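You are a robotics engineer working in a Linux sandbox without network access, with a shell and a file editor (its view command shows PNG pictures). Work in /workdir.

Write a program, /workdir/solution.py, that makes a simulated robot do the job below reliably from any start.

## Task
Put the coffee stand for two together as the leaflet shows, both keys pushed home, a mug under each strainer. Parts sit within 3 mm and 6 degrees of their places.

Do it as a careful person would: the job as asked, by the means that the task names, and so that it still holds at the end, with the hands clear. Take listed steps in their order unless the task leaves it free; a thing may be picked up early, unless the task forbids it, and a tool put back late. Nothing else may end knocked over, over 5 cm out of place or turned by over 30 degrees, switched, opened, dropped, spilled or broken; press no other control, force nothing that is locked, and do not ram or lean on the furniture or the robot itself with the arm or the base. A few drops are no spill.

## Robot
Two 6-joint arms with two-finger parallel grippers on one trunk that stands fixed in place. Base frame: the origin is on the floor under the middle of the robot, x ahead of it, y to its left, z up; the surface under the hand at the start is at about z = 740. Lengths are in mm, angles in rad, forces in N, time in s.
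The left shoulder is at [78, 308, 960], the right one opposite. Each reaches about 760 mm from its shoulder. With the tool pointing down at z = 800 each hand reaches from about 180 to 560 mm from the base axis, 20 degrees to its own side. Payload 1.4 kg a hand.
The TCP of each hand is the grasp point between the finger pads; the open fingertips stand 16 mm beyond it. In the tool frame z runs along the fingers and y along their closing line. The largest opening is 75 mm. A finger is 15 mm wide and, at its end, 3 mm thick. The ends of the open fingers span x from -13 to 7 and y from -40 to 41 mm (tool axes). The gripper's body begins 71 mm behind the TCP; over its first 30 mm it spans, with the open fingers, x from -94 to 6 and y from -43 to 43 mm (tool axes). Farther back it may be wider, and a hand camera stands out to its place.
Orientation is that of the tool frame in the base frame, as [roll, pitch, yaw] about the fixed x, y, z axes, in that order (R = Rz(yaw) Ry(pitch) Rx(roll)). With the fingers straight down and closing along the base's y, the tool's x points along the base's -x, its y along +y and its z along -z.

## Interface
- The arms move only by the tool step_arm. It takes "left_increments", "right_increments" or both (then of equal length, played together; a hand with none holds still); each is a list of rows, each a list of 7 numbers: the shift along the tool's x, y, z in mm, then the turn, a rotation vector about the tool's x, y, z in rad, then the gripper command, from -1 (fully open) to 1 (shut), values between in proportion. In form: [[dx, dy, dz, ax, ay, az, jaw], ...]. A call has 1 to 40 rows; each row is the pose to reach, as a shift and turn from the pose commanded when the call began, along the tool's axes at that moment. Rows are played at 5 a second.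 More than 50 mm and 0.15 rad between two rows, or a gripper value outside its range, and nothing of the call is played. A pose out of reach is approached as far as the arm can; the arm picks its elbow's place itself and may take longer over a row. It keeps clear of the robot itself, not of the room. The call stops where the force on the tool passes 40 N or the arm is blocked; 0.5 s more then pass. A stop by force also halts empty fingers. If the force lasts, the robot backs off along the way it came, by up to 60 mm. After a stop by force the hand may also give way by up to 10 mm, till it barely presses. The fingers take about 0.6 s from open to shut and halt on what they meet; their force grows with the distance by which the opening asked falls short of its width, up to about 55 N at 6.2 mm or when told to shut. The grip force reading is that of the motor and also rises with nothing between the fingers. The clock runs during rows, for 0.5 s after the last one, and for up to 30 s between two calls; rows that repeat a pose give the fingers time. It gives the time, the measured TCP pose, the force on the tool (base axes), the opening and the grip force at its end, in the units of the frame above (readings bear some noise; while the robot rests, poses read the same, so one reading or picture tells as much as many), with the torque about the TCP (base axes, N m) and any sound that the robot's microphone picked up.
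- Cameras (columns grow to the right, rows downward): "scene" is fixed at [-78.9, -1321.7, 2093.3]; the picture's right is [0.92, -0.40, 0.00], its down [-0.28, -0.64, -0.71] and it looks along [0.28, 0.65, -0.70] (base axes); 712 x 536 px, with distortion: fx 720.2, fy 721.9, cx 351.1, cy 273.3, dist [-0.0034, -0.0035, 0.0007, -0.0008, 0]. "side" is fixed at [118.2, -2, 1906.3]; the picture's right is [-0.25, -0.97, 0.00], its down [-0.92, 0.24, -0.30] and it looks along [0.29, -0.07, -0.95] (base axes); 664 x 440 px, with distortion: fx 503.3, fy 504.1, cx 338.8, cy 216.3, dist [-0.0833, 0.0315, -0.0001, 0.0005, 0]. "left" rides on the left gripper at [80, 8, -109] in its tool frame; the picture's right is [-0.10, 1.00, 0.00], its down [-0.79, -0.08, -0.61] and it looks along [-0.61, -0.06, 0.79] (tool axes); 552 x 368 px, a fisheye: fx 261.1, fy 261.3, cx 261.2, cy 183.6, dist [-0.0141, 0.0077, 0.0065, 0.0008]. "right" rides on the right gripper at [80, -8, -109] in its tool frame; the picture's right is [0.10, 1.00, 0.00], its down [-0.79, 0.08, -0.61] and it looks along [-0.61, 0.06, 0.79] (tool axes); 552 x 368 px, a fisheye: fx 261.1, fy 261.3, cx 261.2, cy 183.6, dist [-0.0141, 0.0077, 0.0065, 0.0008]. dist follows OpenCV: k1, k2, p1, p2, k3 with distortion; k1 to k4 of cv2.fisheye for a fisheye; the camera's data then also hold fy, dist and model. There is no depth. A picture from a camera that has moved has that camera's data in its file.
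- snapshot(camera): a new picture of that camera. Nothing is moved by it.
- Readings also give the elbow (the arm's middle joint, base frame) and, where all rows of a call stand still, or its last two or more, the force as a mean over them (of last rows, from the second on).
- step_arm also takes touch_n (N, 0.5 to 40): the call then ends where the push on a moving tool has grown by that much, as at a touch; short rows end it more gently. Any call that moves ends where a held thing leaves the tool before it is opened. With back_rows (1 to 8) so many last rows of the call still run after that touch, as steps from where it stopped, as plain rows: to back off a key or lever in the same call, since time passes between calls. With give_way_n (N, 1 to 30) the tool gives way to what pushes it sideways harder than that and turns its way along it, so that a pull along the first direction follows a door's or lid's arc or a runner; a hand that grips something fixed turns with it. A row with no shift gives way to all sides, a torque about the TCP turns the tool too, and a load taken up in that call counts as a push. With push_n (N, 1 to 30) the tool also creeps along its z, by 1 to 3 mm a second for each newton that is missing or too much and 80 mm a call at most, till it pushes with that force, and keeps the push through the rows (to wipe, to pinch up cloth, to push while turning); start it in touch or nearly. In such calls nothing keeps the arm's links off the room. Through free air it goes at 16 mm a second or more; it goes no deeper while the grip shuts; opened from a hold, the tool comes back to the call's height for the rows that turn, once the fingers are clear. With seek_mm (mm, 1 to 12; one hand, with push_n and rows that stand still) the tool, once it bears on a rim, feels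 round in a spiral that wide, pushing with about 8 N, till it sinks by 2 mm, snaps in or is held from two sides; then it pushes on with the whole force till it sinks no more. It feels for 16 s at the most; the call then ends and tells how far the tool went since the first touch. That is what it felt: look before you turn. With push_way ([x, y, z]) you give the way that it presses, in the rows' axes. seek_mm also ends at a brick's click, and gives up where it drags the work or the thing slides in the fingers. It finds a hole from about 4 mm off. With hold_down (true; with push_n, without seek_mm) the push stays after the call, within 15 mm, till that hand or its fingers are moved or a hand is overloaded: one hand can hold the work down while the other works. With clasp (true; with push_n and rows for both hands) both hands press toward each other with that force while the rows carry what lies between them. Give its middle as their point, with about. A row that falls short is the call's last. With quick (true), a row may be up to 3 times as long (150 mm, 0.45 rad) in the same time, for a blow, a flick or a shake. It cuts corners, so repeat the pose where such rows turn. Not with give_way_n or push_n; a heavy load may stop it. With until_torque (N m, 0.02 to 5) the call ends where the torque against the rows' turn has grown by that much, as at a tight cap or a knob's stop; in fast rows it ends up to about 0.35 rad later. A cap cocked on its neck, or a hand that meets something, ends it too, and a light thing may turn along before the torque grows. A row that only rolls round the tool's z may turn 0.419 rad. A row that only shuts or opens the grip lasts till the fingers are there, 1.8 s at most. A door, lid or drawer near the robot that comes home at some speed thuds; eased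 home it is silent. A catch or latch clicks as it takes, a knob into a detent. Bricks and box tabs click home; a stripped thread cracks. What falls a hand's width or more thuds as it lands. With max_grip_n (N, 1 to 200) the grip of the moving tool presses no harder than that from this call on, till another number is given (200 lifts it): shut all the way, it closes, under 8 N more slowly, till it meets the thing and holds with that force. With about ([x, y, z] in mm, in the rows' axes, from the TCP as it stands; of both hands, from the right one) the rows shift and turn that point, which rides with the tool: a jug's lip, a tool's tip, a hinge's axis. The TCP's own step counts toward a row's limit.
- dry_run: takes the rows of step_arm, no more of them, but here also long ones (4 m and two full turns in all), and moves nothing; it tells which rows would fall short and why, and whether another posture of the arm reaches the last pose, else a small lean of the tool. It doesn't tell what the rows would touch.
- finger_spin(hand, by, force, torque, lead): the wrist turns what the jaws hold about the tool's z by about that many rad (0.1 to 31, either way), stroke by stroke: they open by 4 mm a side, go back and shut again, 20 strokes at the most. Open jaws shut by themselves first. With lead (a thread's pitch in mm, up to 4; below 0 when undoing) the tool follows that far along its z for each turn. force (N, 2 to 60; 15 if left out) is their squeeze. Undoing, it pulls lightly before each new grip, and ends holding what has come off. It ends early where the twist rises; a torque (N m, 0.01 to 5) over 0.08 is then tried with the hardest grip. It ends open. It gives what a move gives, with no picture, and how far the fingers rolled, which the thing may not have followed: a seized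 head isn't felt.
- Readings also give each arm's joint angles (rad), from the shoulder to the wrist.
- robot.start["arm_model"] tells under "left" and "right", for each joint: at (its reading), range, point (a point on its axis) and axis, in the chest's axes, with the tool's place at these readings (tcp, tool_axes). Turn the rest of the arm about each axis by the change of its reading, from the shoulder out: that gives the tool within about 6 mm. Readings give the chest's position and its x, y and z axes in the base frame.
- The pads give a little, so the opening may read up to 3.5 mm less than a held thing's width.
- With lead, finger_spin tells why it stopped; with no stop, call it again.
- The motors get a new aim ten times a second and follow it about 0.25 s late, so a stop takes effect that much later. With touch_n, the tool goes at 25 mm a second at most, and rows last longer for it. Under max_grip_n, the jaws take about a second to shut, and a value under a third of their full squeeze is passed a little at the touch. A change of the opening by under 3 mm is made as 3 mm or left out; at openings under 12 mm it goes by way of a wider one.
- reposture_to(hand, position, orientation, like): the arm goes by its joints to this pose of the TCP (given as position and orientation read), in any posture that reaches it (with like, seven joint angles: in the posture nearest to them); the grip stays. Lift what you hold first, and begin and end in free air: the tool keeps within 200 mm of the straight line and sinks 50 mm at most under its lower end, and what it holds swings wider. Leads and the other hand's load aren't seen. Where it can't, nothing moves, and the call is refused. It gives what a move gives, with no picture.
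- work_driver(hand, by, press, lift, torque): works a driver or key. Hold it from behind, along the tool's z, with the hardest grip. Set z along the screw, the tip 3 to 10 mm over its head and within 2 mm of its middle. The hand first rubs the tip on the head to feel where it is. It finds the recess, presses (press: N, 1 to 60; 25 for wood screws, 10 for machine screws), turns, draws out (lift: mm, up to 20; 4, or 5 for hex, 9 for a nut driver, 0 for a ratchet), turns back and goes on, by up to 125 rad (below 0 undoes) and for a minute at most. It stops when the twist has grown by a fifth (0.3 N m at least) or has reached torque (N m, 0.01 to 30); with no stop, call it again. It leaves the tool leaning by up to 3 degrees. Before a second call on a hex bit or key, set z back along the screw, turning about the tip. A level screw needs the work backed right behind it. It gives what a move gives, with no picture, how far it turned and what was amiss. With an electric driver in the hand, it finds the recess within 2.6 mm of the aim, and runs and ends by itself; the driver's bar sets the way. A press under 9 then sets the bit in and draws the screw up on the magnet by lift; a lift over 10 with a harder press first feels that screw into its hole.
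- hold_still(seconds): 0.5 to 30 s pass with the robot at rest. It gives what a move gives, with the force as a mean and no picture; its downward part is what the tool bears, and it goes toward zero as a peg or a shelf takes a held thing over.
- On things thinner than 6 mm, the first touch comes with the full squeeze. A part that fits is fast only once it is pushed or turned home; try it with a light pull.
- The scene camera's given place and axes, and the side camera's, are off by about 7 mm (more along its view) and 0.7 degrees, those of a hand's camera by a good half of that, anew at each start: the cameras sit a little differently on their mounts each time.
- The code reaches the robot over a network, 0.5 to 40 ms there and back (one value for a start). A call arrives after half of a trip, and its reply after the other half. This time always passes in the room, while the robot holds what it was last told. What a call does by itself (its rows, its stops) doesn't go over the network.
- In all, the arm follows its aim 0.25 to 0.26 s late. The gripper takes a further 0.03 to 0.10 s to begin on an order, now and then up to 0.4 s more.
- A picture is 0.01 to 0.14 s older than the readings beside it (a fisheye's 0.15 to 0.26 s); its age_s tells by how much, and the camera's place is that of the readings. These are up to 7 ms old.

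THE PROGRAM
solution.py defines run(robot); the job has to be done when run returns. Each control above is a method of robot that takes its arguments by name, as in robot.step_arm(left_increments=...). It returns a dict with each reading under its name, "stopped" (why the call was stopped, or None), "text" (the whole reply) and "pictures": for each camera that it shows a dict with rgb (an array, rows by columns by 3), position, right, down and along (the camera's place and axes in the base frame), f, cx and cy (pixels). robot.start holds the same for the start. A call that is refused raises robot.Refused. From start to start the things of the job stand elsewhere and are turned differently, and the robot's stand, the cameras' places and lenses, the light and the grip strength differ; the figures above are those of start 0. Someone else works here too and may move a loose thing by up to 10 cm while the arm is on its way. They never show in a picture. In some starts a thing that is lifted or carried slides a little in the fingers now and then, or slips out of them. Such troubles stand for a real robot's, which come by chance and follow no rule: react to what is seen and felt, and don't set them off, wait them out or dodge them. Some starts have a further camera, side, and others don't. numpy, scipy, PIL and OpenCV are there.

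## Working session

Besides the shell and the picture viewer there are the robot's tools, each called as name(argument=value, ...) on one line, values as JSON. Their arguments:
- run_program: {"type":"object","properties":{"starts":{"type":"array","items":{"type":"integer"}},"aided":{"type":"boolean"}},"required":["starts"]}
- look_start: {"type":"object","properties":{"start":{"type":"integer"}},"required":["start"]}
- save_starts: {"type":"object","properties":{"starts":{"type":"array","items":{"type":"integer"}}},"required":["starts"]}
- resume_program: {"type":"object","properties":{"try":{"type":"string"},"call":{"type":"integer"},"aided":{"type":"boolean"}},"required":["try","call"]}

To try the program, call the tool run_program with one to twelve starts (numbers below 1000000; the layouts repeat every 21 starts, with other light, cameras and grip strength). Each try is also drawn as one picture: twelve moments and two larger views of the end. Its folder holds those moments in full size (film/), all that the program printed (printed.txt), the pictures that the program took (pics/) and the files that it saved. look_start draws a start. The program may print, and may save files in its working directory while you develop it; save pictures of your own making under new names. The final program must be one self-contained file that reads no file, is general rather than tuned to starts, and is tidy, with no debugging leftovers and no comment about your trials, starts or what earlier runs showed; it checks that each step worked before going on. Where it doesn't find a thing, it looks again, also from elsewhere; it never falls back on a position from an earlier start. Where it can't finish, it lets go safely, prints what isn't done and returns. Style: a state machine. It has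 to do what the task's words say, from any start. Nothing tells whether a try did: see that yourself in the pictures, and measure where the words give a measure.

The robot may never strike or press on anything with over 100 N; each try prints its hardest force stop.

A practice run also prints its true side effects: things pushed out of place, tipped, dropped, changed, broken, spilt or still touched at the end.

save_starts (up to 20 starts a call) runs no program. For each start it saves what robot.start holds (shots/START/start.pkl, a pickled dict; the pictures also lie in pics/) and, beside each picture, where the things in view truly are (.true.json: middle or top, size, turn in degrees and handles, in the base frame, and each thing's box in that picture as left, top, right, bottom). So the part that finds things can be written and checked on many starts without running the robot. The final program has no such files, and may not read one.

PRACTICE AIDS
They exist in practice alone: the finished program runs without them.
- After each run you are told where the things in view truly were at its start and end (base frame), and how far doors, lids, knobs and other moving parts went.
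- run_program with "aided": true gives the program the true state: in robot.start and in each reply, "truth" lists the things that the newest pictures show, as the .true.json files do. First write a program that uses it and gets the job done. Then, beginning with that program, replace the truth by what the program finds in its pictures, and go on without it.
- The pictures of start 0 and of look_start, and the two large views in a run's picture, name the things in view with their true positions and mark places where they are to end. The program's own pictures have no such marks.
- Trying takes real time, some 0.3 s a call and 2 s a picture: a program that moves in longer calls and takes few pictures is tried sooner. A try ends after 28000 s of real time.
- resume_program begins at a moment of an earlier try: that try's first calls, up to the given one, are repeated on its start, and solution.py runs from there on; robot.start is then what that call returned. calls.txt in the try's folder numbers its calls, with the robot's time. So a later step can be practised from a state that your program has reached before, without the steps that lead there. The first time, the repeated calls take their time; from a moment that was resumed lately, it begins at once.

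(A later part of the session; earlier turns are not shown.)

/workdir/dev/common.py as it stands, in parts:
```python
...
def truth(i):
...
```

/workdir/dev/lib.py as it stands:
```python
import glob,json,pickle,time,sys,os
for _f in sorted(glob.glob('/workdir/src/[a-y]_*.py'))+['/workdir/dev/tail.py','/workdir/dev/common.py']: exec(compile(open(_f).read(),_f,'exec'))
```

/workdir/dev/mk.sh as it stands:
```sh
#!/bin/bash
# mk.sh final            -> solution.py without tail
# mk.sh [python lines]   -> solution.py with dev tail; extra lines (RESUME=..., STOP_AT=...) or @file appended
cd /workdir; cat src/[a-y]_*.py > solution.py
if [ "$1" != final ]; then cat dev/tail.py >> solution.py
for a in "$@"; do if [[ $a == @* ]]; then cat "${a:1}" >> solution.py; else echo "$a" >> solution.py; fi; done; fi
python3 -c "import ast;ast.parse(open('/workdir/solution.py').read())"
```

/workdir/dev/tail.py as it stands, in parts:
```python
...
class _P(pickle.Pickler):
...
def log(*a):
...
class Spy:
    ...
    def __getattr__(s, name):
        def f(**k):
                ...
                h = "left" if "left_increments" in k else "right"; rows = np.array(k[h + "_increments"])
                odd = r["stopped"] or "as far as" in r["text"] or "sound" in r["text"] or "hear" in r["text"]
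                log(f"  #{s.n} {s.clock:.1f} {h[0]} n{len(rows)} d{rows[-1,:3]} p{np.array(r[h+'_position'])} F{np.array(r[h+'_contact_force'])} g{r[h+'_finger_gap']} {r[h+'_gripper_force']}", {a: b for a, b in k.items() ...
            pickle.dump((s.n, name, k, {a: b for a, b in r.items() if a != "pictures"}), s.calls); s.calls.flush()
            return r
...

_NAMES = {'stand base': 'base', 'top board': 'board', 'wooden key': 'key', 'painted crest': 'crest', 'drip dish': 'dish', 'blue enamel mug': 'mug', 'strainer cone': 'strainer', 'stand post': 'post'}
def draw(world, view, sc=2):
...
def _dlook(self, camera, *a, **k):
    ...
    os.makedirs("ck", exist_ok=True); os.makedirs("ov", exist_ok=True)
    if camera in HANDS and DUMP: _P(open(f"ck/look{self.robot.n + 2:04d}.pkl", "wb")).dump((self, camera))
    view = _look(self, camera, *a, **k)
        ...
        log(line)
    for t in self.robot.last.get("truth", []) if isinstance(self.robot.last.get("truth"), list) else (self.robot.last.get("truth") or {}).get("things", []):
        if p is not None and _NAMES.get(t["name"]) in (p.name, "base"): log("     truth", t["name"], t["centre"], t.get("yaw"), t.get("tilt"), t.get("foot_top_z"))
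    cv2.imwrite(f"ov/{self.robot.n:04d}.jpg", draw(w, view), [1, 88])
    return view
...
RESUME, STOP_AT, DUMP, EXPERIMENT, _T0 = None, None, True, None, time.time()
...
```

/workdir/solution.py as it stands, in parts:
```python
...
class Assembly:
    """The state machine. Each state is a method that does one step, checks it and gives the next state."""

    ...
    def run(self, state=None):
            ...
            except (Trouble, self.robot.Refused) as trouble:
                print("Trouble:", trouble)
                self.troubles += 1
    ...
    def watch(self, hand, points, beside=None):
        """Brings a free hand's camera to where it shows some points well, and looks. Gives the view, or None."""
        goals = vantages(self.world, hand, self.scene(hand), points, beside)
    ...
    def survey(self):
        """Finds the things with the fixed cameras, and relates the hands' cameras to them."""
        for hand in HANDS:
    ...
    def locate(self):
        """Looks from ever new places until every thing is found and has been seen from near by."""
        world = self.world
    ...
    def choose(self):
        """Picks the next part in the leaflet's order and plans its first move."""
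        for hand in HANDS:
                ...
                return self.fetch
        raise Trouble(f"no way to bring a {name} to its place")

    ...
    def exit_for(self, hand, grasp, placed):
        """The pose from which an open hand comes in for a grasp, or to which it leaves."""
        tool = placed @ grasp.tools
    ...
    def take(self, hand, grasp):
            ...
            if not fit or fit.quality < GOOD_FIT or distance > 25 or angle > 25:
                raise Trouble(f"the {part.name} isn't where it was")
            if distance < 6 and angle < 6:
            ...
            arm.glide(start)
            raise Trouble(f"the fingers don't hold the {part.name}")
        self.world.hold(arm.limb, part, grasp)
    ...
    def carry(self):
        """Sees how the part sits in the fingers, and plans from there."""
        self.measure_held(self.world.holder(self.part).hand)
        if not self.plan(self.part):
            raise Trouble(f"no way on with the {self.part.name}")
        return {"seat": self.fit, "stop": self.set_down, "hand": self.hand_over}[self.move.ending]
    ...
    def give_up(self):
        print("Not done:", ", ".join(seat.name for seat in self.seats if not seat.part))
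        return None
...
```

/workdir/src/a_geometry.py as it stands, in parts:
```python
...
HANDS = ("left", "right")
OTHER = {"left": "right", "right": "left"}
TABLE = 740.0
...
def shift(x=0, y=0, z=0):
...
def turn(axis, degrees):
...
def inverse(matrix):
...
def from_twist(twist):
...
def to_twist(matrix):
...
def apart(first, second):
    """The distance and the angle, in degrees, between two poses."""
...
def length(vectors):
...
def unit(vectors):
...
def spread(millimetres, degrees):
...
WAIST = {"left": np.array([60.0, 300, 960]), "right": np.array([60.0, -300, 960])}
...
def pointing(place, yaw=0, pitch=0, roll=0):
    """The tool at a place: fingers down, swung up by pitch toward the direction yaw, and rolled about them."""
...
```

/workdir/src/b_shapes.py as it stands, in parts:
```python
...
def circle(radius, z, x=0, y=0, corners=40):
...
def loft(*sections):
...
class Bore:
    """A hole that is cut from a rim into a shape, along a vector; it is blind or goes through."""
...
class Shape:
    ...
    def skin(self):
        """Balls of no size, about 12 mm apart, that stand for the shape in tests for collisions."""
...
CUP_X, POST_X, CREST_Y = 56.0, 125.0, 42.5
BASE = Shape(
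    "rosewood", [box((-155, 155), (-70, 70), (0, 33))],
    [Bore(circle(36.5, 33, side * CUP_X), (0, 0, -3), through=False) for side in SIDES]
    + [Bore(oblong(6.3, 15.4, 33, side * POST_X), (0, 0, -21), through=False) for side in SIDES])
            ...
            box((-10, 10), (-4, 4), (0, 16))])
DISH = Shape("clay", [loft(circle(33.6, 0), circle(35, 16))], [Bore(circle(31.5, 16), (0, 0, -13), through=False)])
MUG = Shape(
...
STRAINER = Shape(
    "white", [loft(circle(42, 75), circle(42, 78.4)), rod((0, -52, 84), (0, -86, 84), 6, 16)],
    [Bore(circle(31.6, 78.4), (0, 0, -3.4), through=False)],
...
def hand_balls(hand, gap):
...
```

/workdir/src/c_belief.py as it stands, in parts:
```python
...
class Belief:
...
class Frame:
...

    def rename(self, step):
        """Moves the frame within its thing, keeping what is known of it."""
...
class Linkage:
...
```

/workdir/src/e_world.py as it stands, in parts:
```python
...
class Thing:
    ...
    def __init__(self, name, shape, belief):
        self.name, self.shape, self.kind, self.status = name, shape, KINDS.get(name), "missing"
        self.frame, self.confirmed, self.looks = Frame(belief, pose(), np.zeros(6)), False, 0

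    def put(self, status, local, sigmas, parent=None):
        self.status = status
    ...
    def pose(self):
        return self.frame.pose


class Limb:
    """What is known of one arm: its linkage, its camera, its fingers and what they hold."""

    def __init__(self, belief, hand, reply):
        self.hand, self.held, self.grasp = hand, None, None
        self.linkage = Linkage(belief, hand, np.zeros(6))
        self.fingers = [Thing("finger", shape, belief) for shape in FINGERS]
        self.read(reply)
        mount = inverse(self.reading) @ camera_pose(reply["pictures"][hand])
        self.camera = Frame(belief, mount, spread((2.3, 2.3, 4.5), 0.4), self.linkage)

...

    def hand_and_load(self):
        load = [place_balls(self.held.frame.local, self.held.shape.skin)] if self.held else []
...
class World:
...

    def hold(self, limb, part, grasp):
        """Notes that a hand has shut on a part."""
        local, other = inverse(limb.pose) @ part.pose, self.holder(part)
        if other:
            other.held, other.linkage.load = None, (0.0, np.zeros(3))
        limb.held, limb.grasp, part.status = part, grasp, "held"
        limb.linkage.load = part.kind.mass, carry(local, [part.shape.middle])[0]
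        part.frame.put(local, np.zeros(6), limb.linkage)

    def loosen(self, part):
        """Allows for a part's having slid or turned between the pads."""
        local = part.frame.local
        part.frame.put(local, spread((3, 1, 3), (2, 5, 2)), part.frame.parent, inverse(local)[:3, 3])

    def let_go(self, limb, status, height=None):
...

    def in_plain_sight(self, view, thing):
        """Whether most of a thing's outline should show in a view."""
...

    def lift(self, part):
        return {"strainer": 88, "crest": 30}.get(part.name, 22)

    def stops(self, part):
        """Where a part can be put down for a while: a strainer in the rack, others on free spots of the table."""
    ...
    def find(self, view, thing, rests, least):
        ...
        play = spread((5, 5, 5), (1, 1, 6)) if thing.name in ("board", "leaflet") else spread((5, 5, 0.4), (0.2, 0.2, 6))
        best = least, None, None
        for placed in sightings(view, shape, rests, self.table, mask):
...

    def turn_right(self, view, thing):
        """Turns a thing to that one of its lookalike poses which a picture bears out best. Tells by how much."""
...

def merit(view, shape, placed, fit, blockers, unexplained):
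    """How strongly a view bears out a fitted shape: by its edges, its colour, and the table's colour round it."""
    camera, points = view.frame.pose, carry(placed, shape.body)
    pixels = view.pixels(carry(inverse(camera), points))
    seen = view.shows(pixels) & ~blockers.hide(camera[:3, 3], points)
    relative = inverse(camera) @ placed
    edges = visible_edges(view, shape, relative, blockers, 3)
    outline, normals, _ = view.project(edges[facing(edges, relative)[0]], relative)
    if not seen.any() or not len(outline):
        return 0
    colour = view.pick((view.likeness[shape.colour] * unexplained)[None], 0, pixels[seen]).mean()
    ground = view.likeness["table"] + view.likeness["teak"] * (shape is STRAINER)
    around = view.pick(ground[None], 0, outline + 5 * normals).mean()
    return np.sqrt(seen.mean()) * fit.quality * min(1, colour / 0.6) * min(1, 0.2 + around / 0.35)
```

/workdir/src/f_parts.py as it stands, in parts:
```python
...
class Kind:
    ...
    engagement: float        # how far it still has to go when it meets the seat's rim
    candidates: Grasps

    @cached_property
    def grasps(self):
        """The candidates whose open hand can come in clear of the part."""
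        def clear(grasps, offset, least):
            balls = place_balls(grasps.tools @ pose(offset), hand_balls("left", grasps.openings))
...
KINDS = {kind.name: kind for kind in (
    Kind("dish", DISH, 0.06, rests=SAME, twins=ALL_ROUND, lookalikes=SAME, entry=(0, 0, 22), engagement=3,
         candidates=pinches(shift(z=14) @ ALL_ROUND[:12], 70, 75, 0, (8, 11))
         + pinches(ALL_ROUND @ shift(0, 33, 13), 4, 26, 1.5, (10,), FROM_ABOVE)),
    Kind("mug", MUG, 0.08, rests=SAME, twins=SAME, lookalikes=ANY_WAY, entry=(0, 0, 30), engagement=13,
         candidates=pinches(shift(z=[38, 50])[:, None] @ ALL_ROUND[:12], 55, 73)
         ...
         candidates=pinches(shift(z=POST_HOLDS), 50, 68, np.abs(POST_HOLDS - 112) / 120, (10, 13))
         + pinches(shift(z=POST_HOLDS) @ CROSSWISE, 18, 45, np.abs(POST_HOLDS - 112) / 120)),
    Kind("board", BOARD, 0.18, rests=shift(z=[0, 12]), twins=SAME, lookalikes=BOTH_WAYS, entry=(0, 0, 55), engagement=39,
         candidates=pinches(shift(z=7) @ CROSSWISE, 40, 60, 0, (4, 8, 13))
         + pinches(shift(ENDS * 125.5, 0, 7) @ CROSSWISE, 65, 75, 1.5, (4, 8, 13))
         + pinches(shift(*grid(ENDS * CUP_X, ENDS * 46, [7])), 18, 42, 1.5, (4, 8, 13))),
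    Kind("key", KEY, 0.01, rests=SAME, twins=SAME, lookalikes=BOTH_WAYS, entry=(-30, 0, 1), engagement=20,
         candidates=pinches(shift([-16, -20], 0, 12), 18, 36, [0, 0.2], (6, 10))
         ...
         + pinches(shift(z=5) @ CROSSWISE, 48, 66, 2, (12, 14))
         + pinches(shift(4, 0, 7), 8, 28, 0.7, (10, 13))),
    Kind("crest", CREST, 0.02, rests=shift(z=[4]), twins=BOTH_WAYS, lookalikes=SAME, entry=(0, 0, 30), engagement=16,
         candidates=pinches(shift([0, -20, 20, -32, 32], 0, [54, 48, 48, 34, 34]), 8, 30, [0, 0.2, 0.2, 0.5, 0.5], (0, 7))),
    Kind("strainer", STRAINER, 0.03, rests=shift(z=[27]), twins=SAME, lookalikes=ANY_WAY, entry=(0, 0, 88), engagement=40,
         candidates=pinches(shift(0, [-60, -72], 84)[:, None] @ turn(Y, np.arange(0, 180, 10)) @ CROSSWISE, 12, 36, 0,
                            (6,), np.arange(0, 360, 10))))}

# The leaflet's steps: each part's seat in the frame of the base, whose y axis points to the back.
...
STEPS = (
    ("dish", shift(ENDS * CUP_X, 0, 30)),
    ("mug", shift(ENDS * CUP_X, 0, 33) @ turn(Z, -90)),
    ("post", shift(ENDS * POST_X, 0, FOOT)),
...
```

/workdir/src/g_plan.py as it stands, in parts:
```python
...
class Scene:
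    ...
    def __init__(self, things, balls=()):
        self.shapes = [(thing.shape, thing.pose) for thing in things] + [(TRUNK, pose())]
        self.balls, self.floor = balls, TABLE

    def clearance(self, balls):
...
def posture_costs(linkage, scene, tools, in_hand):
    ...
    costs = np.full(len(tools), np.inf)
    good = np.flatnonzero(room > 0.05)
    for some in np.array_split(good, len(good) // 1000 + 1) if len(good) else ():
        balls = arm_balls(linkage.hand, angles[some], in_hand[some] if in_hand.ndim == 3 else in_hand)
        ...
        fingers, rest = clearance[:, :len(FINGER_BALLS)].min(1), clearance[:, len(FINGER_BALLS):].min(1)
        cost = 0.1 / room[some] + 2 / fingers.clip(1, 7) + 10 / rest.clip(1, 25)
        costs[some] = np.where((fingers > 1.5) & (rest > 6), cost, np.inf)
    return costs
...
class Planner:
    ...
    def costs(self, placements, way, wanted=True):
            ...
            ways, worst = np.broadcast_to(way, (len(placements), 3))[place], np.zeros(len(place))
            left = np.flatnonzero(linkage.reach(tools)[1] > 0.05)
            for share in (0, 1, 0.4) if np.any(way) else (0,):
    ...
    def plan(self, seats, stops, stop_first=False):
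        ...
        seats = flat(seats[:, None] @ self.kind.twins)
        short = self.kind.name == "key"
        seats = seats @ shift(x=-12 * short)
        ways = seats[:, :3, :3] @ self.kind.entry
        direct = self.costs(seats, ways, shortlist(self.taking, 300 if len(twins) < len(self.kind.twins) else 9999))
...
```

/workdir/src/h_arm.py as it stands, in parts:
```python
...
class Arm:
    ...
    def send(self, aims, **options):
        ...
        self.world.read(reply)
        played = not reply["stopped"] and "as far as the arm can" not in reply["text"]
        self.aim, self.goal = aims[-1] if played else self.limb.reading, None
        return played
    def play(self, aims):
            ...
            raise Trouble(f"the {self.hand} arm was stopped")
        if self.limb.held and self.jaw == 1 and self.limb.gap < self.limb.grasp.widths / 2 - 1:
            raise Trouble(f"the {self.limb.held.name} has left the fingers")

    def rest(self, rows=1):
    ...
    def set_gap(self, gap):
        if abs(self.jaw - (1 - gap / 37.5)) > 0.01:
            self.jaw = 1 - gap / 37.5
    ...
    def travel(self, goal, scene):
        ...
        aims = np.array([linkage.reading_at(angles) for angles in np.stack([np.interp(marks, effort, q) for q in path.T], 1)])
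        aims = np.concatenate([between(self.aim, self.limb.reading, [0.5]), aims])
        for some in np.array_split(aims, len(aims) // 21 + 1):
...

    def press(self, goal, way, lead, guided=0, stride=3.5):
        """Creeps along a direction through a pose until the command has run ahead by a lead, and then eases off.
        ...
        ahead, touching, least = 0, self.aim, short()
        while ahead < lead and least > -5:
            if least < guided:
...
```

```bash
cd /workdir; cp -r src src_bak1; python3 - <<'E'
import re
def sub(f,a,b,n=1):
    s=open(f).read();assert a in s,(f,a);open(f,'w').write(s.replace(a,b,n))
# belief
sub('src/c_belief.py','''    def rename(self, step):''','''    def shake(self, sigmas, pivot=(0, 0, 0)):
        """Allows for the frame's having moved a little."""
        self.belief.covariance[np.ix_(self.slots, self.slots)] += pivoted(self.local, pivot, sigmas)

    def rename(self, step):''')
# shapes
sub('src/b_shapes.py','(0, 0, -3), through=False) for side','(0, 0, -5), through=False) for side')
sub('src/b_shapes.py','[Bore(circle(31.5, 16), (0, 0, -13), through=False)]','[Bore(circle(31.5, 16), (0, 0, -12), through=False)]')
# parts
f='src/f_parts.py'
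sub(f,'shift(ENDS * CUP_X, 0, 30)','shift(ENDS * CUP_X, 0, 28)')
sub(f,'shift(ENDS * CUP_X, 0, 33)','shift(ENDS * CUP_X, 0, 32)')
sub(f,'entry=(0, 0, 22), engagement=3,','entry=(0, 0, 22), engagement=5,')
sub(f,'entry=(0, 0, 30), engagement=13,','entry=(0, 0, 30), engagement=12,')
sub(f,'''    candidates: Grasps

''','''    candidates: Grasps
    snug: bool = False       # whether its seat guides it
    host: str = "base"       # the part that its seat goes by
    short: float = 0         # how far from home the fingers have to leave it

''')
sub(f,'''np.abs(POST_HOLDS - 112) / 120)),
''','''np.abs(POST_HOLDS - 112) / 120), snug=True),
''')
sub(f,'''18, 42, 1.5, (4, 8, 13))),''','''18, 42, 1.5, (4, 8, 13)), snug=True),''')
sub(f,'''8, 28, 0.7, (10, 13))),''','''8, 28, 0.7, (10, 13)), snug=True, host="post", short=12),''')
sub(f,'''[0, 0.2, 0.2, 0.5, 0.5], (0, 7))),''','''[0, 0.2, 0.2, 0.5, 0.5], (0, 7)),
         snug=True, host="board"),''')
sub(f,'''(6,), np.arange(0, 360, 10))))}
''','''(6,), np.arange(0, 360, 10)), host="board"))}

# In the frame of a key's seat: pinches of its head against the tenon, with the fingertips just over its blade.
KEY_PINCHES = pinches(shift(-10, 0, 21) @ CROSSWISE, 28, 66, 0, (10.5,), np.arange(100, 261, 10))
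KEY_PINCHES = KEY_PINCHES[KEY_PINCHES.tools[:, Z, X] < 0.7]
KEY_PINCHES.costs += 2 * (1 + KEY_PINCHES.tools[:, Z, Z]) + 2 * KEY_PINCHES.tools[:, Z, X].clip(0)
''')
# world
f='src/e_world.py'
sub(f,'''        self.frame, self.confirmed, self.looks = Frame(belief, pose(), np.zeros(6)), False, 0
''','''        self.frame, self.confirmed, self.looks = Frame(belief, pose(), np.zeros(6)), False, 0
        self.hints = []  # poses near which it may well be when it is missing
''')
sub(f,'''        return self.frame.pose


class Limb''','''        return self.frame.pose

    @property
    def points(self):
        return carry(self.pose, self.shape.skin[:, :3])

    def lose(self, *hints):
        self.hints, self.status = list(hints), "missing"


class Limb''')
sub(f,'spread((2.3, 2.3, 4.5), 0.4)','spread((3.5, 2.5, 4.5), 0.4)')
sub(f,'''    def hand_and_load(self):''','''    def unload(self):
        self.held, self.linkage.load = None, (0.0, np.zeros(3))

    def hand_and_load(self):''')
s=open(f).read()
a=s.index('    def hold(self, limb, part, grasp):');b=s.index('    def in_plain_sight')
s=s[:a]+'''    def hold(self, limb, part, grasp):
        """Notes that a hand has shut on a part, which lines that up with the pads."""
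        if self.holder(part):
            self.holder(part).unload()
        astray = to_twist(inverse(limb.pose) @ part.pose @ grasp.tools)
        local = from_twist(astray * [1, 0, 1, 0, 1, 0]) @ inverse(grasp.tools)
        limb.held, limb.grasp, limb.linkage.load = part, grasp, (part.kind.mass, carry(local, [part.shape.middle])[0])
        part.put("held", local, spread(0.5, 1.5), limb.linkage)

    def loosen(self, part, share=1.0):
        """Allows for a part's having slid or turned between the pads."""
        part.frame.shake(share * spread((3, 0.7, 3), (2, 5, 2)), inverse(part.frame.local)[:3, 3])

'''+s[b:]
a=s.index('    def lift(self, part):');b=s.index('    def stops(self, part):')
s=s[:a]+'''    def judge(self, view, thing, fit):
        """Confirms a loose thing that fits from near by. One that doesn't fit is doubted, and then given up."""
        close = view.fisheye and apart(thing.pose, view.frame.pose)[0] < 330 + thing.shape.radius
        if fit.quality < GOOD_FIT:
            if (close or not view.fisheye) and thing.kind and self.in_plain_sight(view, thing):
                if close or not thing.confirmed:
                    thing.lose(thing.pose)
                thing.confirmed, thing.looks = False, 0
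        elif close and not thing.confirmed and fit.points > 20:
            if merit(view, thing.shape, thing.pose, fit, self.blockers(view.frame)(thing), 1) < 0.25:
                thing.lose()
            else:
                thing.confirmed = not thing.kind or self.turn_right(view, thing) > 4

    def lift(self, part):
        """How far a part has to rise to be clear of what it rests on or in."""
        raised = part.status == "loose" and part.name == "board" and part.pose[Z, 3] > TABLE + 100
        return 55 if raised else {"strainer": 88, "crest": 30}.get(part.name, 24)

'''+s[b:]
a=s.index('        best = least, None, None');b=s.index('    def turn_right')
s=s[:a]+'''        best = least, None, None, None
        for placed in sightings(view, shape, rests, self.table, mask):
            placed, fit = settle(view, shape, placed, play, blockers)
            if fit.quality > GOOD_FIT:
                worth = merit(view, shape, placed, fit, blockers, mask) * grounding(view, shape, placed, blockers)
                best = max(best, (worth, placed, fit, play * [12, 12, 1, 1, 1, 1]), key=lambda entry: entry[0])
        for hint in thing.hints if view.fisheye else ():
            placed, fit = settle(view, shape, hint, spread((7, 7, 3), (4, 4, 8)), blockers)
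            if fit.quality > GOOD_FIT and fit.points > 30 and not self.taken(thing, placed):
                worth = 0.8 * merit(view, shape, placed, fit, blockers, 1)
                best = max(best, (worth, placed, fit, spread((9, 9, 3), 4)), key=lambda entry: entry[0])
        _, placed, fit, sigmas = best
        if fit:
            thing.put("loose", placed, sigmas)
            self.belief.learn(self.relative(view, thing)[1], fit.information, np.zeros(6), FIT_FLOOR)
            thing.confirmed, thing.looks = False, 0

    def taken(self, thing, placed):
        """Whether another thing of the same kind is known to be at a pose."""
        return any(other.name == thing.name and apart(other.pose, placed)[0] < 15 for other in self.present())

'''+s[b:]
a=s.index('def merit(')
s=s[:a]+'''def merit(view, shape, placed, fit, blockers, unexplained):
    """How strongly a view bears out a fitted shape, by its edges and its colour."""
    camera, points = view.frame.pose, carry(placed, shape.body)
    pixels = view.pixels(carry(inverse(camera), points))
    seen = view.shows(pixels) & ~blockers.hide(camera[:3, 3], points)
    if not seen.any():
        return 0
    colour = view.pick((view.likeness[shape.colour] * unexplained)[None], 0, pixels[seen]).mean()
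    return np.sqrt(seen.mean()) * fit.quality * min(1, colour / 0.6)


def grounding(view, shape, placed, blockers):
    """How much of the table's colour shows round a shape's outline."""
    relative = inverse(view.frame.pose) @ placed
    edges = visible_edges(view, shape, relative, blockers, 3)
    outline, normals, _ = view.project(edges[facing(edges, relative)[0]], relative)
    ground = view.likeness["table"] + view.likeness["teak"] * (shape is STRAINER)
    return min(1, 0.2 + view.pick(ground[None], 0, outline + 5 * normals).mean() / 0.35) if len(outline) else 0
'''
open(f,'w').write(s)
# plan
f='src/g_plan.py'
sub(f,'''        short = self.kind.name == "key"
        seats = seats @ shift(x=-12 * short)
''','')
sub(f,'''        self.balls, self.floor = balls, TABLE
''','''        self.balls, self.floor, self.leeway = balls, TABLE, 0.0
''')
sub(f,'''    good = np.flatnonzero(room > 0.05)
''','''    good = np.flatnonzero(room > 0.05 - 0.035 * scene.leeway)
''')
sub(f,'''np.where((fingers > 1.5) & (rest > 6), cost, np.inf)''','''np.where((fingers > 1.5 - scene.leeway) & (rest > 6 - 4 * scene.leeway), cost, np.inf)''')
sub(f,'''linkage.reach(tools)[1] > 0.05)''','''linkage.reach(tools)[1] > 0)''')
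sub(f,'''cost = 0.1 / room[some] +''','''cost = 0.1 / room[some].clip(0.03) +''')
E
cat > src/m_machine.py <<'E'


# -------------------------------------------------------------------------------------------- state machine

@dataclass(eq=False)
class Seat:
    """A place on the stand, in the frame of the base, with the part that is fitted there and the goes it took."""
    kind: Kind
    local: np.ndarray
    part: Thing = None
    goes: int = 0


class Assembly:
    """The state machine. Each state is a method that does one step, checks it and gives the next state."""
    PATIENCE = 14  # troubles in a row

    def __init__(self, robot):
        self.robot, self.world = robot, World(robot.start)
        self.arms = {hand: Arm(robot, self.world, hand) for hand in HANDS}
        self.seats = [Seat(KINDS[name], local) for name, places in STEPS for local in places]
        self.base, self.leaflet = self.world.add("base", BASE), self.world.add("leaflet", LEAFLET)
        for seat in sorted(self.seats, key=lambda seat: -seat.kind.shape.radius * (seat.kind.name != "strainer")):
            self.world.add(seat.kind.name, seat.kind.shape)
        self.part = self.move = self.seat = None
        self.avoided, self.readied, self.troubles = [], [], 0

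    def run(self, state=None):
        state = state or self.survey
        while state:
            try:
                state = self.enter(state)
            except (Trouble, self.robot.Refused) as trouble:
                print("Trouble:", trouble)
                self.troubles += 1
                state = self.recover if self.troubles < self.PATIENCE else self.give_up

    def enter(self, state):
        return state()

    # Seats.

    def open_seats(self, name=None):
        return [seat for seat in self.seats if not seat.part and name in (None, seat.kind.name)]

    def place(self, seat):
        """The pose of a seat, going by the part that bears it."""
        hosts = [other for other in self.seats if other.part and other.kind.name == seat.kind.host]
        if not hosts:
            return self.base.pose @ seat.local
        host = min(hosts, key=lambda other: apart(other.local, seat.local)[0])
        return host.part.pose @ inverse(host.local) @ seat.local

    def misfit(self, part, goal):
        """How far a part is from a pose, in mm and degrees, leaving out the turns that don't change it."""
        distances, angles = apart(goal @ part.kind.twins, part.pose)
        if len(part.kind.twins) > 2:
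            angles = np.degrees(np.arccos([min(1, goal[:3, Z] @ part.pose[:3, Z])]))
        return distances.min(), angles.min()

    # Looking.

    def look(self, camera, fingers=False):
        """Takes a picture, learns from it, and searches it for the things that are missing."""
        world = self.world
        if camera in HANDS:
            self.arms[camera].rest()
        view = View(self.robot.snapshot(camera=camera)["pictures"][camera], world.cameras[camera])
        if fingers:
            world.observe(view, world.limbs[camera].fingers)
        view.fits = world.observe(view, [thing for thing in world.present() if thing.shape.clear])
        for thing, fit in view.fits.items():
            if thing.status == "loose":
                world.judge(view, thing, fit)
        world.map_table(view)
        for thing in world.things:
            if thing.status == "missing":
                world.find(view, thing, thing.kind.rests if thing.kind else SAME, 0.42)
        return view

    def sees(self, view, thing):
        return bool(view) and thing in view.fits and view.fits[thing].quality > GOOD_FIT

    def fixed_cameras(self):
        return sorted(set(self.world.cameras) - set(HANDS), reverse=True)

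    def scene(self, hand, *ignored):
        limbs = self.world.limbs
        things = [thing for thing in self.world.present() if thing not in ignored and thing is not limbs[hand].held]
        scene = Scene(things, limbs[OTHER[hand]].balls())
        if not self.world.named("rack"):
            scene.floor = TABLE + 125
        return scene

    def park(self, hand):
        side = 1 if hand == "left" else -1
        goal = pointing(WAIST[hand] + [140, side * 190, 60], side * 55, 20)
        if apart(self.world.limbs[hand].pose, goal)[0] > 30:
            self.arms[hand].travel(goal, self.scene(hand))

    def watch(self, hand, points, beside=None):
        """Brings a free hand's camera to where it shows some points well, and looks. Gives the view, or None."""
        arm = self.arms[hand]
        for goal in vantages(self.world, hand, self.scene(hand), points, beside)[:3]:
            try:
                arm.travel(goal, self.scene(hand))
                arm.set_gap(75)
                return self.look(hand)
            except Trouble as trouble:
                print("No view:", trouble)
        return None

    def watch_with_either(self, points, beside=None):
        for hand in sorted(HANDS, key=lambda hand: length(points.mean(0) - WAIST[hand])):
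            if not self.world.limbs[hand].held:
                if not self.world.limbs[OTHER[hand]].held:
                    self.park(OTHER[hand])
                view = self.watch(hand, points, beside)
                if view:
                    return view
        return None

    def measure_held(self, share=1.0):
        """Sees how the part sits in the fingers."""
        self.world.loosen(self.part, share)
        if not self.sees(self.look(self.world.holder(self.part).hand), self.part):
            raise Trouble(f"the {self.part.name} doesn't show well in the fingers")

    # Planning.

    def plan(self, part):
        """Plans a part's next move. One that isn't due yet is only moved if it would be hard to take later."""
        seats = self.open_seats(part.name)
        goals = np.array([self.place(seat) for seat in seats]) @ pose(part.kind.short * unit(part.kind.entry))
        before = list(itertools.takewhile(lambda seat: seat not in seats, self.open_seats()))
        self.part, self.move = part, None
        for leeway in (0, 1):
            scene = Scene([thing for thing in self.world.present() if thing is not part])
            scene.leeway = leeway
            planner, stops = Planner(self.world, part, scene, self.avoided), self.world.stops(part)
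            scene.shapes += [(seat.kind.shape, self.place(seat)) for seat in before]
            later = Planner(self.world, part, scene, self.avoided).plan(goals, stops) if before else None
            if later and later.cost < 7 and part.status == "loose":
                return None
            self.move = planner.plan(goals, stops, stop_first=bool(before))
            if later and part.status == "loose" and not (self.move and self.move.cost < later.cost - 1):
                return None
            if self.move:
                self.seat = seats[apart(goals, self.move.goal)[0].argmin()]
                break
        return self.move

    def tool_for(self, placed):
        """The pose of the tool that puts the held part at a pose."""
        return placed @ inverse(self.part.frame.local)

    def goal(self, back=0.0):
        """The pose of the tool that has the held part so far from where the hand is to leave it in its seat."""
        kind, seat = self.part.kind, self.place(self.seat)
        twin = kind.twins[apart(seat @ kind.twins, self.move.goal)[1].argmin()]
        return self.tool_for(seat @ twin @ pose((kind.short + back) * unit(kind.entry)))

    # Taking and leaving.

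    def way_out(self, hand, grasp, placed):
        """The pose from which an open hand comes in for a grasp, or to which it leaves."""
        tool, scene = placed @ grasp.tools, self.scene(hand, self.part)
        scene.leeway = 1
        cost, chosen = exit_costs(self.world.limbs[hand].linkage, scene, tool[None], grasp[None])
        return tool @ pose(EXITS[chosen[0] if np.isfinite(cost[0]) else grasp.exits.argmax()])

    def close_in(self, hand, grasp, target):
        """Comes up to a grasp on a target, looks at the part once more, and shuts the fingers."""
        arm, part = self.arms[hand], self.part
        for _ in range(3):
            expected = target()
            arm.travel(self.way_out(hand, grasp, expected), self.scene(hand))
            arm.set_gap(grasp.openings)
            seen = self.sees(self.look(hand), part)
            distance, angle = apart(expected, target())
            if not seen or part.status == "missing" or distance > 25 or angle > 25:
                raise Trouble(f"the {part.name} isn't where it was")
            if distance < 6 and angle < 6:
                break
        tool, start = target() @ grasp.tools, self.way_out(hand, grasp, target())
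        arm.nudge(start)
        arm.glide(between(start, tool, 0.55))
        arm.settle(between(start, tool, 0.55), 1.5, way=unit((tool - start)[:3, 3]))
        arm.glide(tool, 7)
        arm.settle(tool, 1.2)
        arm.set_gap(0)

    def take(self, hand, grasp):
        limb, part = self.world.limbs[hand], self.part
        self.close_in(hand, grasp, lambda: part.pose)
        if not -5 < limb.gap - grasp.widths < 7 or limb.gap < 1:
            self.leave(hand, grasp)
            part.frame.shake(spread((5, 5, 0.5), (1, 1, 8)), part.shape.middle)
            raise Trouble(f"the fingers don't hold the {part.name}")
        self.world.hold(limb, part, grasp)

    def leave(self, hand, grasp):
        """Opens the fingers from a grasp and draws the hand away."""
        arm = self.arms[hand]
        way_out = self.way_out(hand, grasp, arm.limb.pose @ inverse(grasp.tools))
        arm.set_gap(grasp.openings)
        arm.glide(between(arm.limb.pose, way_out, 0.4), 7)
        arm.glide(way_out, 20)

    def let_go(self, status, local, sigmas, parent=None):
        """Leaves the held part, which is then taken to be near a pose."""
        part, limb = self.part, self.world.holder(self.part)
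        grasp = replace(limb.grasp, tools=inverse(part.frame.local))
        limb.unload()
        part.put(status, local, sigmas, parent)
        self.leave(limb.hand, grasp)

    # States.

    def survey(self):
        """Finds the things with the fixed cameras, and relates the hands' cameras to them."""
        for hand in HANDS:
            self.park(hand)
        for camera in self.fixed_cameras():
            self.look(camera)
        middle = np.mean([thing.pose[:3, 3] for thing in self.world.present()] or [(500, 0, TABLE)], 0)
        for hand in HANDS:
            toward = middle - WAIST[hand]
            yaw = np.degrees(np.arctan2(toward[Y], toward[X]))
            for swing, roll in ((0, 0), (-20 * np.sign(yaw), 60 * np.sign(yaw))):
                goal = pose(WAIST[hand]) @ turn(Z, yaw + swing) @ pointing((290, 0, 10), 0, 0, roll)
                self.arms[hand].travel(goal, self.scene(hand))
                self.look(hand, fingers=True)
            self.park(hand)
        return self.locate

    def locate(self):
        """Looks from ever new places until every thing is found and has been seen from near by."""
        world, visited = self.world, [np.zeros(2)]
        for _ in range(40):
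            doubtful = [thing for thing in world.things if thing.status == "loose" and not thing.confirmed]
            missing = [thing for thing in world.things if thing.status == "missing"]
            if set(doubtful) - {self.leaflet}:
                thing = next(thing for thing in doubtful if thing is not self.leaflet)
                thing.looks += 1
                visited.append(thing.pose[:2, 3])
                seen = self.watch_with_either(thing.points)
                thing.confirmed |= thing.status == "loose" and (not seen or thing.looks > 2)
            elif missing:
                world.guess_strainer()
                spots = [hint[:3, 3] for thing in missing for hint in thing.hints]
                spots = [spot for spot in spots if cdist([spot[:2]], visited).min() > 30]
                if not spots:
                    table = PLAN[cv2.erode(world.table, np.ones((25, 25))) > 0]
                    spots = [np.r_[table[cdist(table, visited).min(1).argmax()], TABLE]]
                visited.append(spots[0][:2])
                self.watch_with_either(spots[0][None])
            else:
                if not world.named("rack"):
                    world.add_fixtures()
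                return self.choose
        print("Not found:", ", ".join(thing.name for thing in world.things if thing.status == "missing"))
        return self.give_up

    def choose(self):
        """Picks the next part in the leaflet's order and plans its first move."""
        world = self.world
        for hand in HANDS:
            self.park(hand)
        self.look(self.fixed_cameras()[0])
        if any(thing.status == "missing" or thing.kind and not thing.confirmed for thing in world.things):
            return self.locate
        if not self.open_seats():
            return self.inspect
        name = self.open_seats()[0].kind.name
        for part in world.named("board") + world.named("key") if name == "post" else ():
            if part.status == "loose" and part not in self.readied:
                self.readied.append(part)
                if self.plan(part):
                    return self.fetch
        parts = [part for part in world.named(name) if part.status == "loose"]
        parts.sort(key=lambda part: (part is not self.part, cdist([part.pose[:3, 3]], list(WAIST.values())).min()))
        for part in parts:
            if self.plan(part):
                return self.fetch
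        for part in parts:
            part.confirmed, part.looks = False, 0
        self.troubles += 2
        raise Trouble(f"no way to bring a {name} to its place")

    def fetch(self):
        """Takes the part and lifts it."""
        arm, lift = self.arms[self.move.hand], self.world.lift(self.part)
        self.park(OTHER[arm.hand])
        self.take(arm.hand, self.move.grasp)
        clear = shift(z=lift) @ arm.limb.pose
        arm.glide(clear, 9)
        arm.settle(clear, 5, self.part.frame.local[:3, 3])
        return self.carry

    def carry(self):
        """Sees how the part sits in the fingers, and plans from there."""
        self.measure_held()
        if not self.plan(self.part):
            raise Trouble(f"no way on with the {self.part.name}")
        return {"seat": self.bring, "stop": self.set_down, "hand": self.hand_over}[self.move.ending]

    def set_down(self):
        """Puts the part down at a stop, to take it anew."""
        arm, part, goal = self.arms[self.move.hand], self.part, self.move.goal
        lift = self.world.lift(part)
        self.park(OTHER[arm.hand])
        arm.travel(shift(z=lift + 8) @ self.tool_for(goal), self.scene(arm.hand))
        self.measure_held()
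        arm.settle(shift(z=lift) @ self.tool_for(goal), 1.5)
        arm.glide(shift(z=11) @ self.tool_for(goal))
        if arm.press(self.tool_for(goal), np.array([0, 0, -1.0]), 11) > 8:
            arm.glide(shift(z=lift) @ self.tool_for(goal))
            raise Trouble(f"the {part.name} meets something on its way down")
        self.let_go("loose", goal, spread((3, 3, 0.5), (0.5, 0.5, 4)))
        self.look(arm.hand)
        due = part.name == self.open_seats()[0].kind.name
        return self.fetch if due and part.status == "loose" and self.plan(part) else self.choose

    def hand_over(self):
        """Passes the part to the other hand."""
        move, part = self.move, self.part
        giver, taker = self.arms[move.hand], self.arms[OTHER[move.hand]]
        self.park(taker.hand)
        giver.travel(move.goal @ move.grasp.tools, self.scene(giver.hand))
        giver.settle(move.goal @ move.grasp.tools, 3)
        self.measure_held()
        self.take(taker.hand, move.taker)
        self.leave(giver.hand, move.grasp)
        self.park(giver.hand)
        return self.carry

    def bring(self):
        """Brings the part up to its seat and looks at both, with the other hand's camera too where they fit snugly."""
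        arm, part = self.arms[self.move.hand], self.part
        entry = length(part.kind.entry)
        self.park(OTHER[arm.hand])
        arm.travel(self.goal(entry + 8), self.scene(arm.hand))
        arm.settle(self.goal(entry), 2)
        self.measure_held()
        if part.kind.snug:
            way = -part.pose[:3, :3] @ unit(part.kind.entry)
            nose = part.points[part.points @ way > (part.points @ way).max() - 22]
            self.watch(OTHER[arm.hand], loft(nose, nose + 0.4 * entry * way), arm.limb.camera.pose[:3, 3])
        return self.insert

    def insert(self):
        """Lines the part up with its seat and presses it in; if it lands on the rim, it feels for the hole."""
        arm, part, kind = self.arms[self.move.hand], self.part, self.part.kind
        way, nose = unit((self.goal() - self.goal(1))[:3, 3]), part.frame.local[:3, 3]
        above = shift(z=1.5 * (kind.name == "key"))
        for back in (kind.engagement + 7, 5, 5):
            arm.glide(above @ self.goal(back), 8)
            arm.settle(above @ self.goal(back), 0.7, nose, way)
            lead = 18 if kind.snug and not kind.short else 11
            short = arm.press(above @ self.goal(), way, lead, (kind.engagement - 6) * kind.snug, -5 * (not kind.short))
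            if kind.snug and short > 3 + 2 * bool(kind.short):
                arm.feel(way)
                short = (self.goal() - arm.limb.pose)[:3, 3] @ way
            if short > 3 + 2 * bool(kind.short):
                break
            self.measure_held(0.4)
            distance, angle = self.misfit(part, self.goal() @ part.frame.local)
            if distance < 5 and angle < 6 if kind.snug else distance < 1.5 and angle < 2.5:
                return self.release
            if kind.snug:
                break
        else:
            return self.release
        arm.glide(self.goal(length(kind.entry)), 8)
        raise Trouble(f"the {part.name} doesn't go into its seat")

    def release(self):
        """Lets go of the part in its seat."""
        self.seat.goes += 1
        self.let_go("fitted", inverse(self.base.pose) @ self.part.pose, spread(1.5, 2), self.base.frame)
        self.base.frame.shake(spread((1, 1, 0), (0, 0, 0.4)))
        return self.drive if self.part.kind.short else self.check

    def drive(self):
        """Pushes a key home by pinching its head against the tenon, which leaves the stand where it is."""
        part, seat, options = self.part, self.seat, []
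        for hand in HANDS:
            linkage, scene = self.world.limbs[hand].linkage, Scene([t for t in self.world.present() if t is not part])
            scene.leeway, tools = 1, self.place(seat) @ KEY_PINCHES.tools
            costs = np.maximum(posture_costs(linkage, scene, tools, hand_balls(hand, KEY_PINCHES.openings)),
                               exit_costs(linkage, scene, tools, KEY_PINCHES)[0]) + KEY_PINCHES.costs
            options.append((costs.min() + 0.5 * (hand != self.move.hand), hand, KEY_PINCHES[costs.argmin()]))
        cost, hand, pinch = min(options, key=lambda option: option[0])
        if not np.isfinite(cost):
            raise Trouble("no way to push the key home")
        self.park(OTHER[hand])
        for _ in range(3):
            self.close_in(hand, pinch, lambda: self.place(seat))
            gap = self.world.limbs[hand].gap
            self.leave(hand, pinch)
            pushed = seat.local @ shift(x=min(0, pinch.widths - gap) if 24 < gap < 42 else -5)
            part.put("fitted", pushed, spread((1 if 24 < gap < 42 else 5, 0.5, 0.5), 1), self.base.frame)
            if 24 < gap < 29.3:
                break
            pinch = replace(pinch, tools=shift(z=2 if gap > 42 else -2 if gap < 24 else 0) @ pinch.tools)
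        self.move.hand = hand
        return self.check

    def check(self):
        """Measures how the part sits, from more than one side unless its seat guides it, and has it redone if need be."""
        part, seat = self.part, self.seat
        limits = np.array((3.0, 4.0) if part.kind.snug or len(part.kind.twins) > 2 else (2.0, 4.0))
        limits = np.maximum(limits, (2.8, 5.5)) if seat.goes > 2 else limits
        view, sights = self.look(self.move.hand), 0
        for _ in range(3):
            sights += self.sees(view, part)
            if sights >= 2 - part.kind.snug and (self.misfit(part, self.place(seat)) < limits).all():
                break
            view = self.watch_with_either(part.points, view.frame.pose[:3, 3] if view else None)
        if not sights:
            part.lose(self.place(seat))
            raise Trouble(f"the {part.name} isn't in its seat")
        if not (self.misfit(part, self.place(seat)) < limits).all():
            part.status = "loose"
            raise Trouble(f"the {part.name} sits badly")
        if part.kind.snug:
            part.put("fitted", seat.local, spread(0.5, 0.15), self.base.frame)
        seat.part, self.avoided, self.troubles = part, [], 0
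        return self.choose

    def recover(self):
        """After a trouble: goes on with a part that is still in the fingers, or else looks for it anew."""
        part, limb = self.part, self.world.holder(self.part) if self.part else None
        if self.move and self.move.grasp.tools.ndim == 2:
            self.avoided.append((self.move.hand, self.move.grasp.tools))
        if limb and self.arms[limb.hand].grips():
            return self.carry
        if limb:
            limb.unload()
            part.lose(*[self.place(seat) for seat in self.open_seats(part.name)])
        elif part and part.status != "missing" and not any(seat.part is part for seat in self.seats):
            part.status, part.confirmed, part.looks = "loose", False, 0
        return self.choose if self.world.named("rack") else self.survey

    def inspect(self):
        """Looks the finished stand over from both sides."""
        for seat in self.seats:
            seat.part.frame.shake(spread(0.5, 0.3) if seat.kind.snug else spread((1.5, 1.5, 0.5), (0.7, 0.7, 2)))
        points = loft(*[seat.part.points for seat in self.seats])
        for hand in HANDS:
            self.watch(hand, points)
            self.park(hand)
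        for seat in self.seats:
            distance, angle = self.misfit(seat.part, self.place(seat))
            print(f"{seat.kind.name}: {distance:.1f} mm and {angle:.1f} degrees from its place")
        return None

    def give_up(self):
        print("Not done:", ", ".join(seat.kind.name for seat in self.open_seats()))
        return None


def run(robot):
    Assembly(robot).run()
E
python3 - <<'E'
def sub(f,a,b,n=1):
    s=open(f).read();assert a in s,(f,a);open(f,'w').write(s.replace(a,b,n))
f='/workdir/src/h_arm.py'
sub(f,'''        if self.limb.held and self.jaw == 1 and self.limb.gap < self.limb.grasp.widths / 2 - 1:
            raise Trouble(f"the {self.limb.held.name} has left the fingers")
''','''        if self.limb.held and not self.grips():
            raise Trouble(f"the {self.limb.held.name} has left the fingers")

    def grips(self):
        return self.limb.gap > self.limb.grasp.widths / 2 - 1
''')
sub(f,'''        played = not reply["stopped"] and "as far as the arm can" not in reply["text"]
''','''        played = not reply["stopped"] and "as far as the arm can" not in reply["text"] and not options
''')
sub(f,'''        aims = np.concatenate([between(self.aim''','''        if apart(self.aim, self.limb.reading)[0] > 25:
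            self.aim = between(self.aim, self.limb.reading, 0.5)
        aims = np.concatenate([between(self.aim''')
sub(f,'''        if apart(self.aim, self.limb.reading)[0] > 25:
            self.aim = between(self.aim, self.limb.reading, 0.5)
''','')
sub(f,'def press(self, goal, way, lead, guided=0, stride=3.5):','def press(self, goal, way, lead, guided=0, end=-5, stride=3.5):')
sub(f,'while ahead < lead and least > -5:','while ahead < lead and least > end:')
s=open(f).read()+'''
    def feel(self, way):
        """Feels for a hole round the spot on which the held part bears, and pushes it in."""
        self.send(np.repeat([self.aim], 3, 0), push_n=8, seek_mm=3, push_way=(way @ self.aim[:3, :3]).tolist())
'''
open(f,'w').write(s)
sub('/workdir/src/e_world.py','''    def hold(self, limb, part, grasp):''','''    def guess_strainer(self):
        """The strainers come side by side, so the one that is found tells where to look for the other."""
        for found, other in itertools.permutations(self.named("strainer")):
            if found.status == "loose" and other.status == "missing" and not self.named("rack"):
                other.hints = list(found.pose @ shift(ENDS * 95))

    def hold(self, limb, part, grasp):''')
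# dev tail
f='/workdir/dev/tail.py'
s=open(f).read()
a=s.index('    for t in self.robot.last.get("truth"');b=s.index('    cv2.imwrite(f"ov/')
s=s[:a]+'''    tr = self.robot.last.get("truth"); tr = tr if isinstance(tr, list) else (tr or {}).get("things", [])
    for t in tr:
        if _NAMES.get(t["name"]) == "base": self.robot.truth["base"] = t
    if p is not None and p.status != "missing" and "base" in self.robot.truth:
        b = self.robot.truth["base"]; B = pose([*b["centre"][:2], 740]) @ turn(Z, b["yaw"])
        if B[:3, 1] @ self.base.pose[:3, 1] < 0: B = B @ turn(Z, 180)
        mine = carry(inverse(self.base.pose) @ p.pose, [p.shape.middle])[0]
        c = [(carry(inverse(B), [t["centre"]])[0], t) for t in tr if _NAMES.get(t["name"]) == p.name]
        if c:
            at, t = min(c, key=lambda e: length(e[0] - mine))
            log(f"     TRUTH {at} yaw {(t['yaw'] - b['yaw'] + 180) % 360 - 180} tilt {t['tilt']} est-truth {mine - at} base {b['centre'][:2]} {b['yaw']}")
'''+s[b:]
s=s.replace('''    if camera in HANDS and DUMP: _P(open(f"ck/look{self.robot.n + 2:04d}.pkl", "wb")).dump((self, camera))''','''    if DUMP: _P(open(f"ck/look{self.robot.n + 1 + (camera in HANDS):04d}.pkl", "wb")).dump((self, camera))''')
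s=s.replace('''"hear" in r["text"]''','''"hear" in r["text"] or len(k) > 1''')
open(f,'w').write(s)
E
export OMP_NUM_THREADS=1; python3 - <<'E'
exec(open('/workdir/dev/lib.py').read())
print(len(KEY_PINCHES), np.c_[KEY_PINCHES.tools[:,:3,3],KEY_PINCHES.tools[:,:3,2],KEY_PINCHES.tools[:,2,0],KEY_PINCHES.costs].round(2))
print(unit((0,0,22)))
E
```

```text
26 [[-10.   -10.6   21.35   0.     0.98  -0.17  -0.98   1.65]
 [-10.   -10.38  23.18   0.     0.94  -0.34  -0.94   1.32]
 [-10.    -9.84  24.95   0.     0.87  -0.5   -0.87   1.  ]
 [-10.    -9.01  26.6    0.     0.77  -0.64  -0.77   0.71]
 [-10.    -7.9   28.08   0.     0.64  -0.77  -0.64   0.47]
 [-10.    -5.6   30.01   0.     0.64  -0.77   0.64   1.75]
 [-10.    -6.55  29.34   0.     0.5   -0.87  -0.5    0.27]
 [-10.    -3.95  30.84   0.     0.5   -0.87   0.5    1.27]
 [-10.    -5.    30.35   0.     0.34  -0.94  -0.34   0.12]
 [-10.    -2.18  31.38   0.     0.34  -0.94   0.34   0.8 ]
 [-10.    -3.3   31.08   0.     0.17  -0.98  -0.17   0.03]
 [-10.    -0.35  31.6    0.     0.17  -0.98   0.17   0.38]
 [-10.    -1.5   31.5    0.     0.    -1.    -0.     0.  ]
 [-10.     1.5   31.5    0.     0.    -1.     0.     0.  ]
 [-10.     0.35  31.6   -0.    -0.17  -0.98   0.17   0.38]
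 [-10.     3.3   31.08  -0.    -0.17  -0.98  -0.17   0.03]
 [-10.     2.18  31.38  -0.    -0.34  -0.94   0.34   0.8 ]
 [-10.     5.    30.35  -0.    -0.34  -0.94  -0.34   0.12]
 [-10.     3.95  30.84  -0.    -0.5   -0.87   0.5    1.27]
 [-10.     6.55  29.34  -0.    -0.5   -0.87  -0.5    0.27]
 [-10.     5.6   30.01  -0.    -0.64  -0.77   0.64   1.75]
 [-10.     7.9   28.08  -0.    -0.64  -0.77  -0.64   0.47]
 [-10.     9.01  26.6   -0.    -0.77  -0.64  -0.77   0.71]
 [-10.     9.84  24.95  -0.    -0.87  -0.5   -0.87   1.  ]
 [-10.    10.38  23.18  -0.    -0.94  -0.34  -0.94   1.32]
 [-10.    10.6   21.35  -0.    -0.98  -0.17  -0.98   1.65]]
[0. 0. 1.]
```

```bash
cd /workdir; python3 - <<'E'
def sub(f,a,b,n=1):
    s=open(f).read();assert a in s,(f,a);open(f,'w').write(s.replace(a,b,n))
sub('src/f_parts.py','entry=(-30, 0, 1)','entry=(-34, 0, 0)')
f='src/m_machine.py'
sub(f,'''        return self.tool_for(seat @ twin @ pose((kind.short + back) * unit(kind.entry)))''','''        rise = 1.5 + max(0, back - kind.engagement - 7) / 2.5 if kind.name == "key" else 0
        return self.tool_for(seat @ twin @ pose((kind.short + back) * unit(kind.entry)) @ shift(z=rise))''')
sub(f,'''        above = shift(z=1.5 * (kind.name == "key"))
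''','')
sub(f,'above @ self.goal','self.goal',9)
sub(f,'unit((self.goal() - self.goal(1))[:3, 3])','unit((self.goal() - self.goal(1))[:3, 3])')
sub(f,'''            if part.status == "loose" and part not in self.readied:
                self.readied.append(part)
                if self.plan(part):
                    return self.fetch
''','''            if part.status == "loose" and part not in self.readied:
                if self.plan(part):
                    return self.fetch
                self.readied.append(part)
''')
sub(f,'''        for _ in range(3):
            expected = target()
''','''        arm.set_gap(min(grasp.openings, arm.limb.gap + 0.3))
        for _ in range(3):
            expected = target()
''')
sub(f,'''        if not (self.misfit(part, self.place(seat)) < limits).all():
            part.status = "loose"
''','''        if not (self.misfit(part, self.place(seat)) < limits).all():
            if not (part.kind.short and (self.misfit(part, self.place(seat)) < np.array((25, 10))).all()):
                part.status = "loose"
''')
sub(f,'''        if self.move and self.move.grasp.tools.ndim == 2:''','''        if self.move:''')
sub(f,'''        elif part and part.status != "missing" and not any(seat.part is part for seat in self.seats):
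            part.status, part.confirmed, part.looks = "loose", False, 0
''','''        elif part and part.status == "fitted" and not self.seat.part:
            return self.drive if part.kind.short else self.check
        elif part and part.status == "loose":
            part.confirmed, part.looks = False, 0
''')
f='src/h_arm.py'
sub(f,'''        if abs(self.jaw - (1 - gap / 37.5)) > 0.01:''','''        if abs(self.jaw - (1 - gap / 37.5)) > 0.04:''')
E
dev/mk.sh; export OMP_NUM_THREADS=1; cat > dev/t_fake.py <<'E'
# static check of names
import subprocess,ast,builtins
src=open('/workdir/solution.py').read();t=ast.parse(src)
import symtable
g={};exec(compile(src,'s','exec'),g)
def walk(s):
    for x in s.get_symbols():
        if x.is_global() and x.is_referenced() and x.get_name() not in g and not hasattr(builtins,x.get_name()): print('undefined',s.get_name(),x.get_name())
    for c in s.get_children(): walk(c)
walk(symtable.symtable(src,'s','exec'))
attrs={n.attr for n in ast.walk(t) if isinstance(n,ast.Attribute) and isinstance(n.ctx,ast.Load) and isinstance(n.value,ast.Name) and n.value.id in('self','world','arm','limb','part','thing','seat','kind','move','view')}
defs={n.name for n in ast.walk(t) if isinstance(n,ast.FunctionDef)}|{n.attr for n in ast.walk(t) if isinstance(n,ast.Attribute) and isinstance(n.ctx,ast.Store)}|{n.target.id for n in ast.walk(t) if isinstance(n,ast.AnnAssign)}|{x.id for n in ast.walk(t) if isinstance(n,ast.ClassDef) for a in n.body if isinstance(a,ast.Assign) for x in ast.walk(a.targets[0]) if isinstance(x,ast.Name)}
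print('attrs?',attrs-defs)
E
python3 dev/t_fake.py
```

```text
undefined top side
undefined top x
undefined top z
undefined top r
undefined top waist
undefined top k
undefined top row
undefined top way
undefined top angle
undefined top kind
undefined top v
undefined top i
undefined top f
attrs? set()
```

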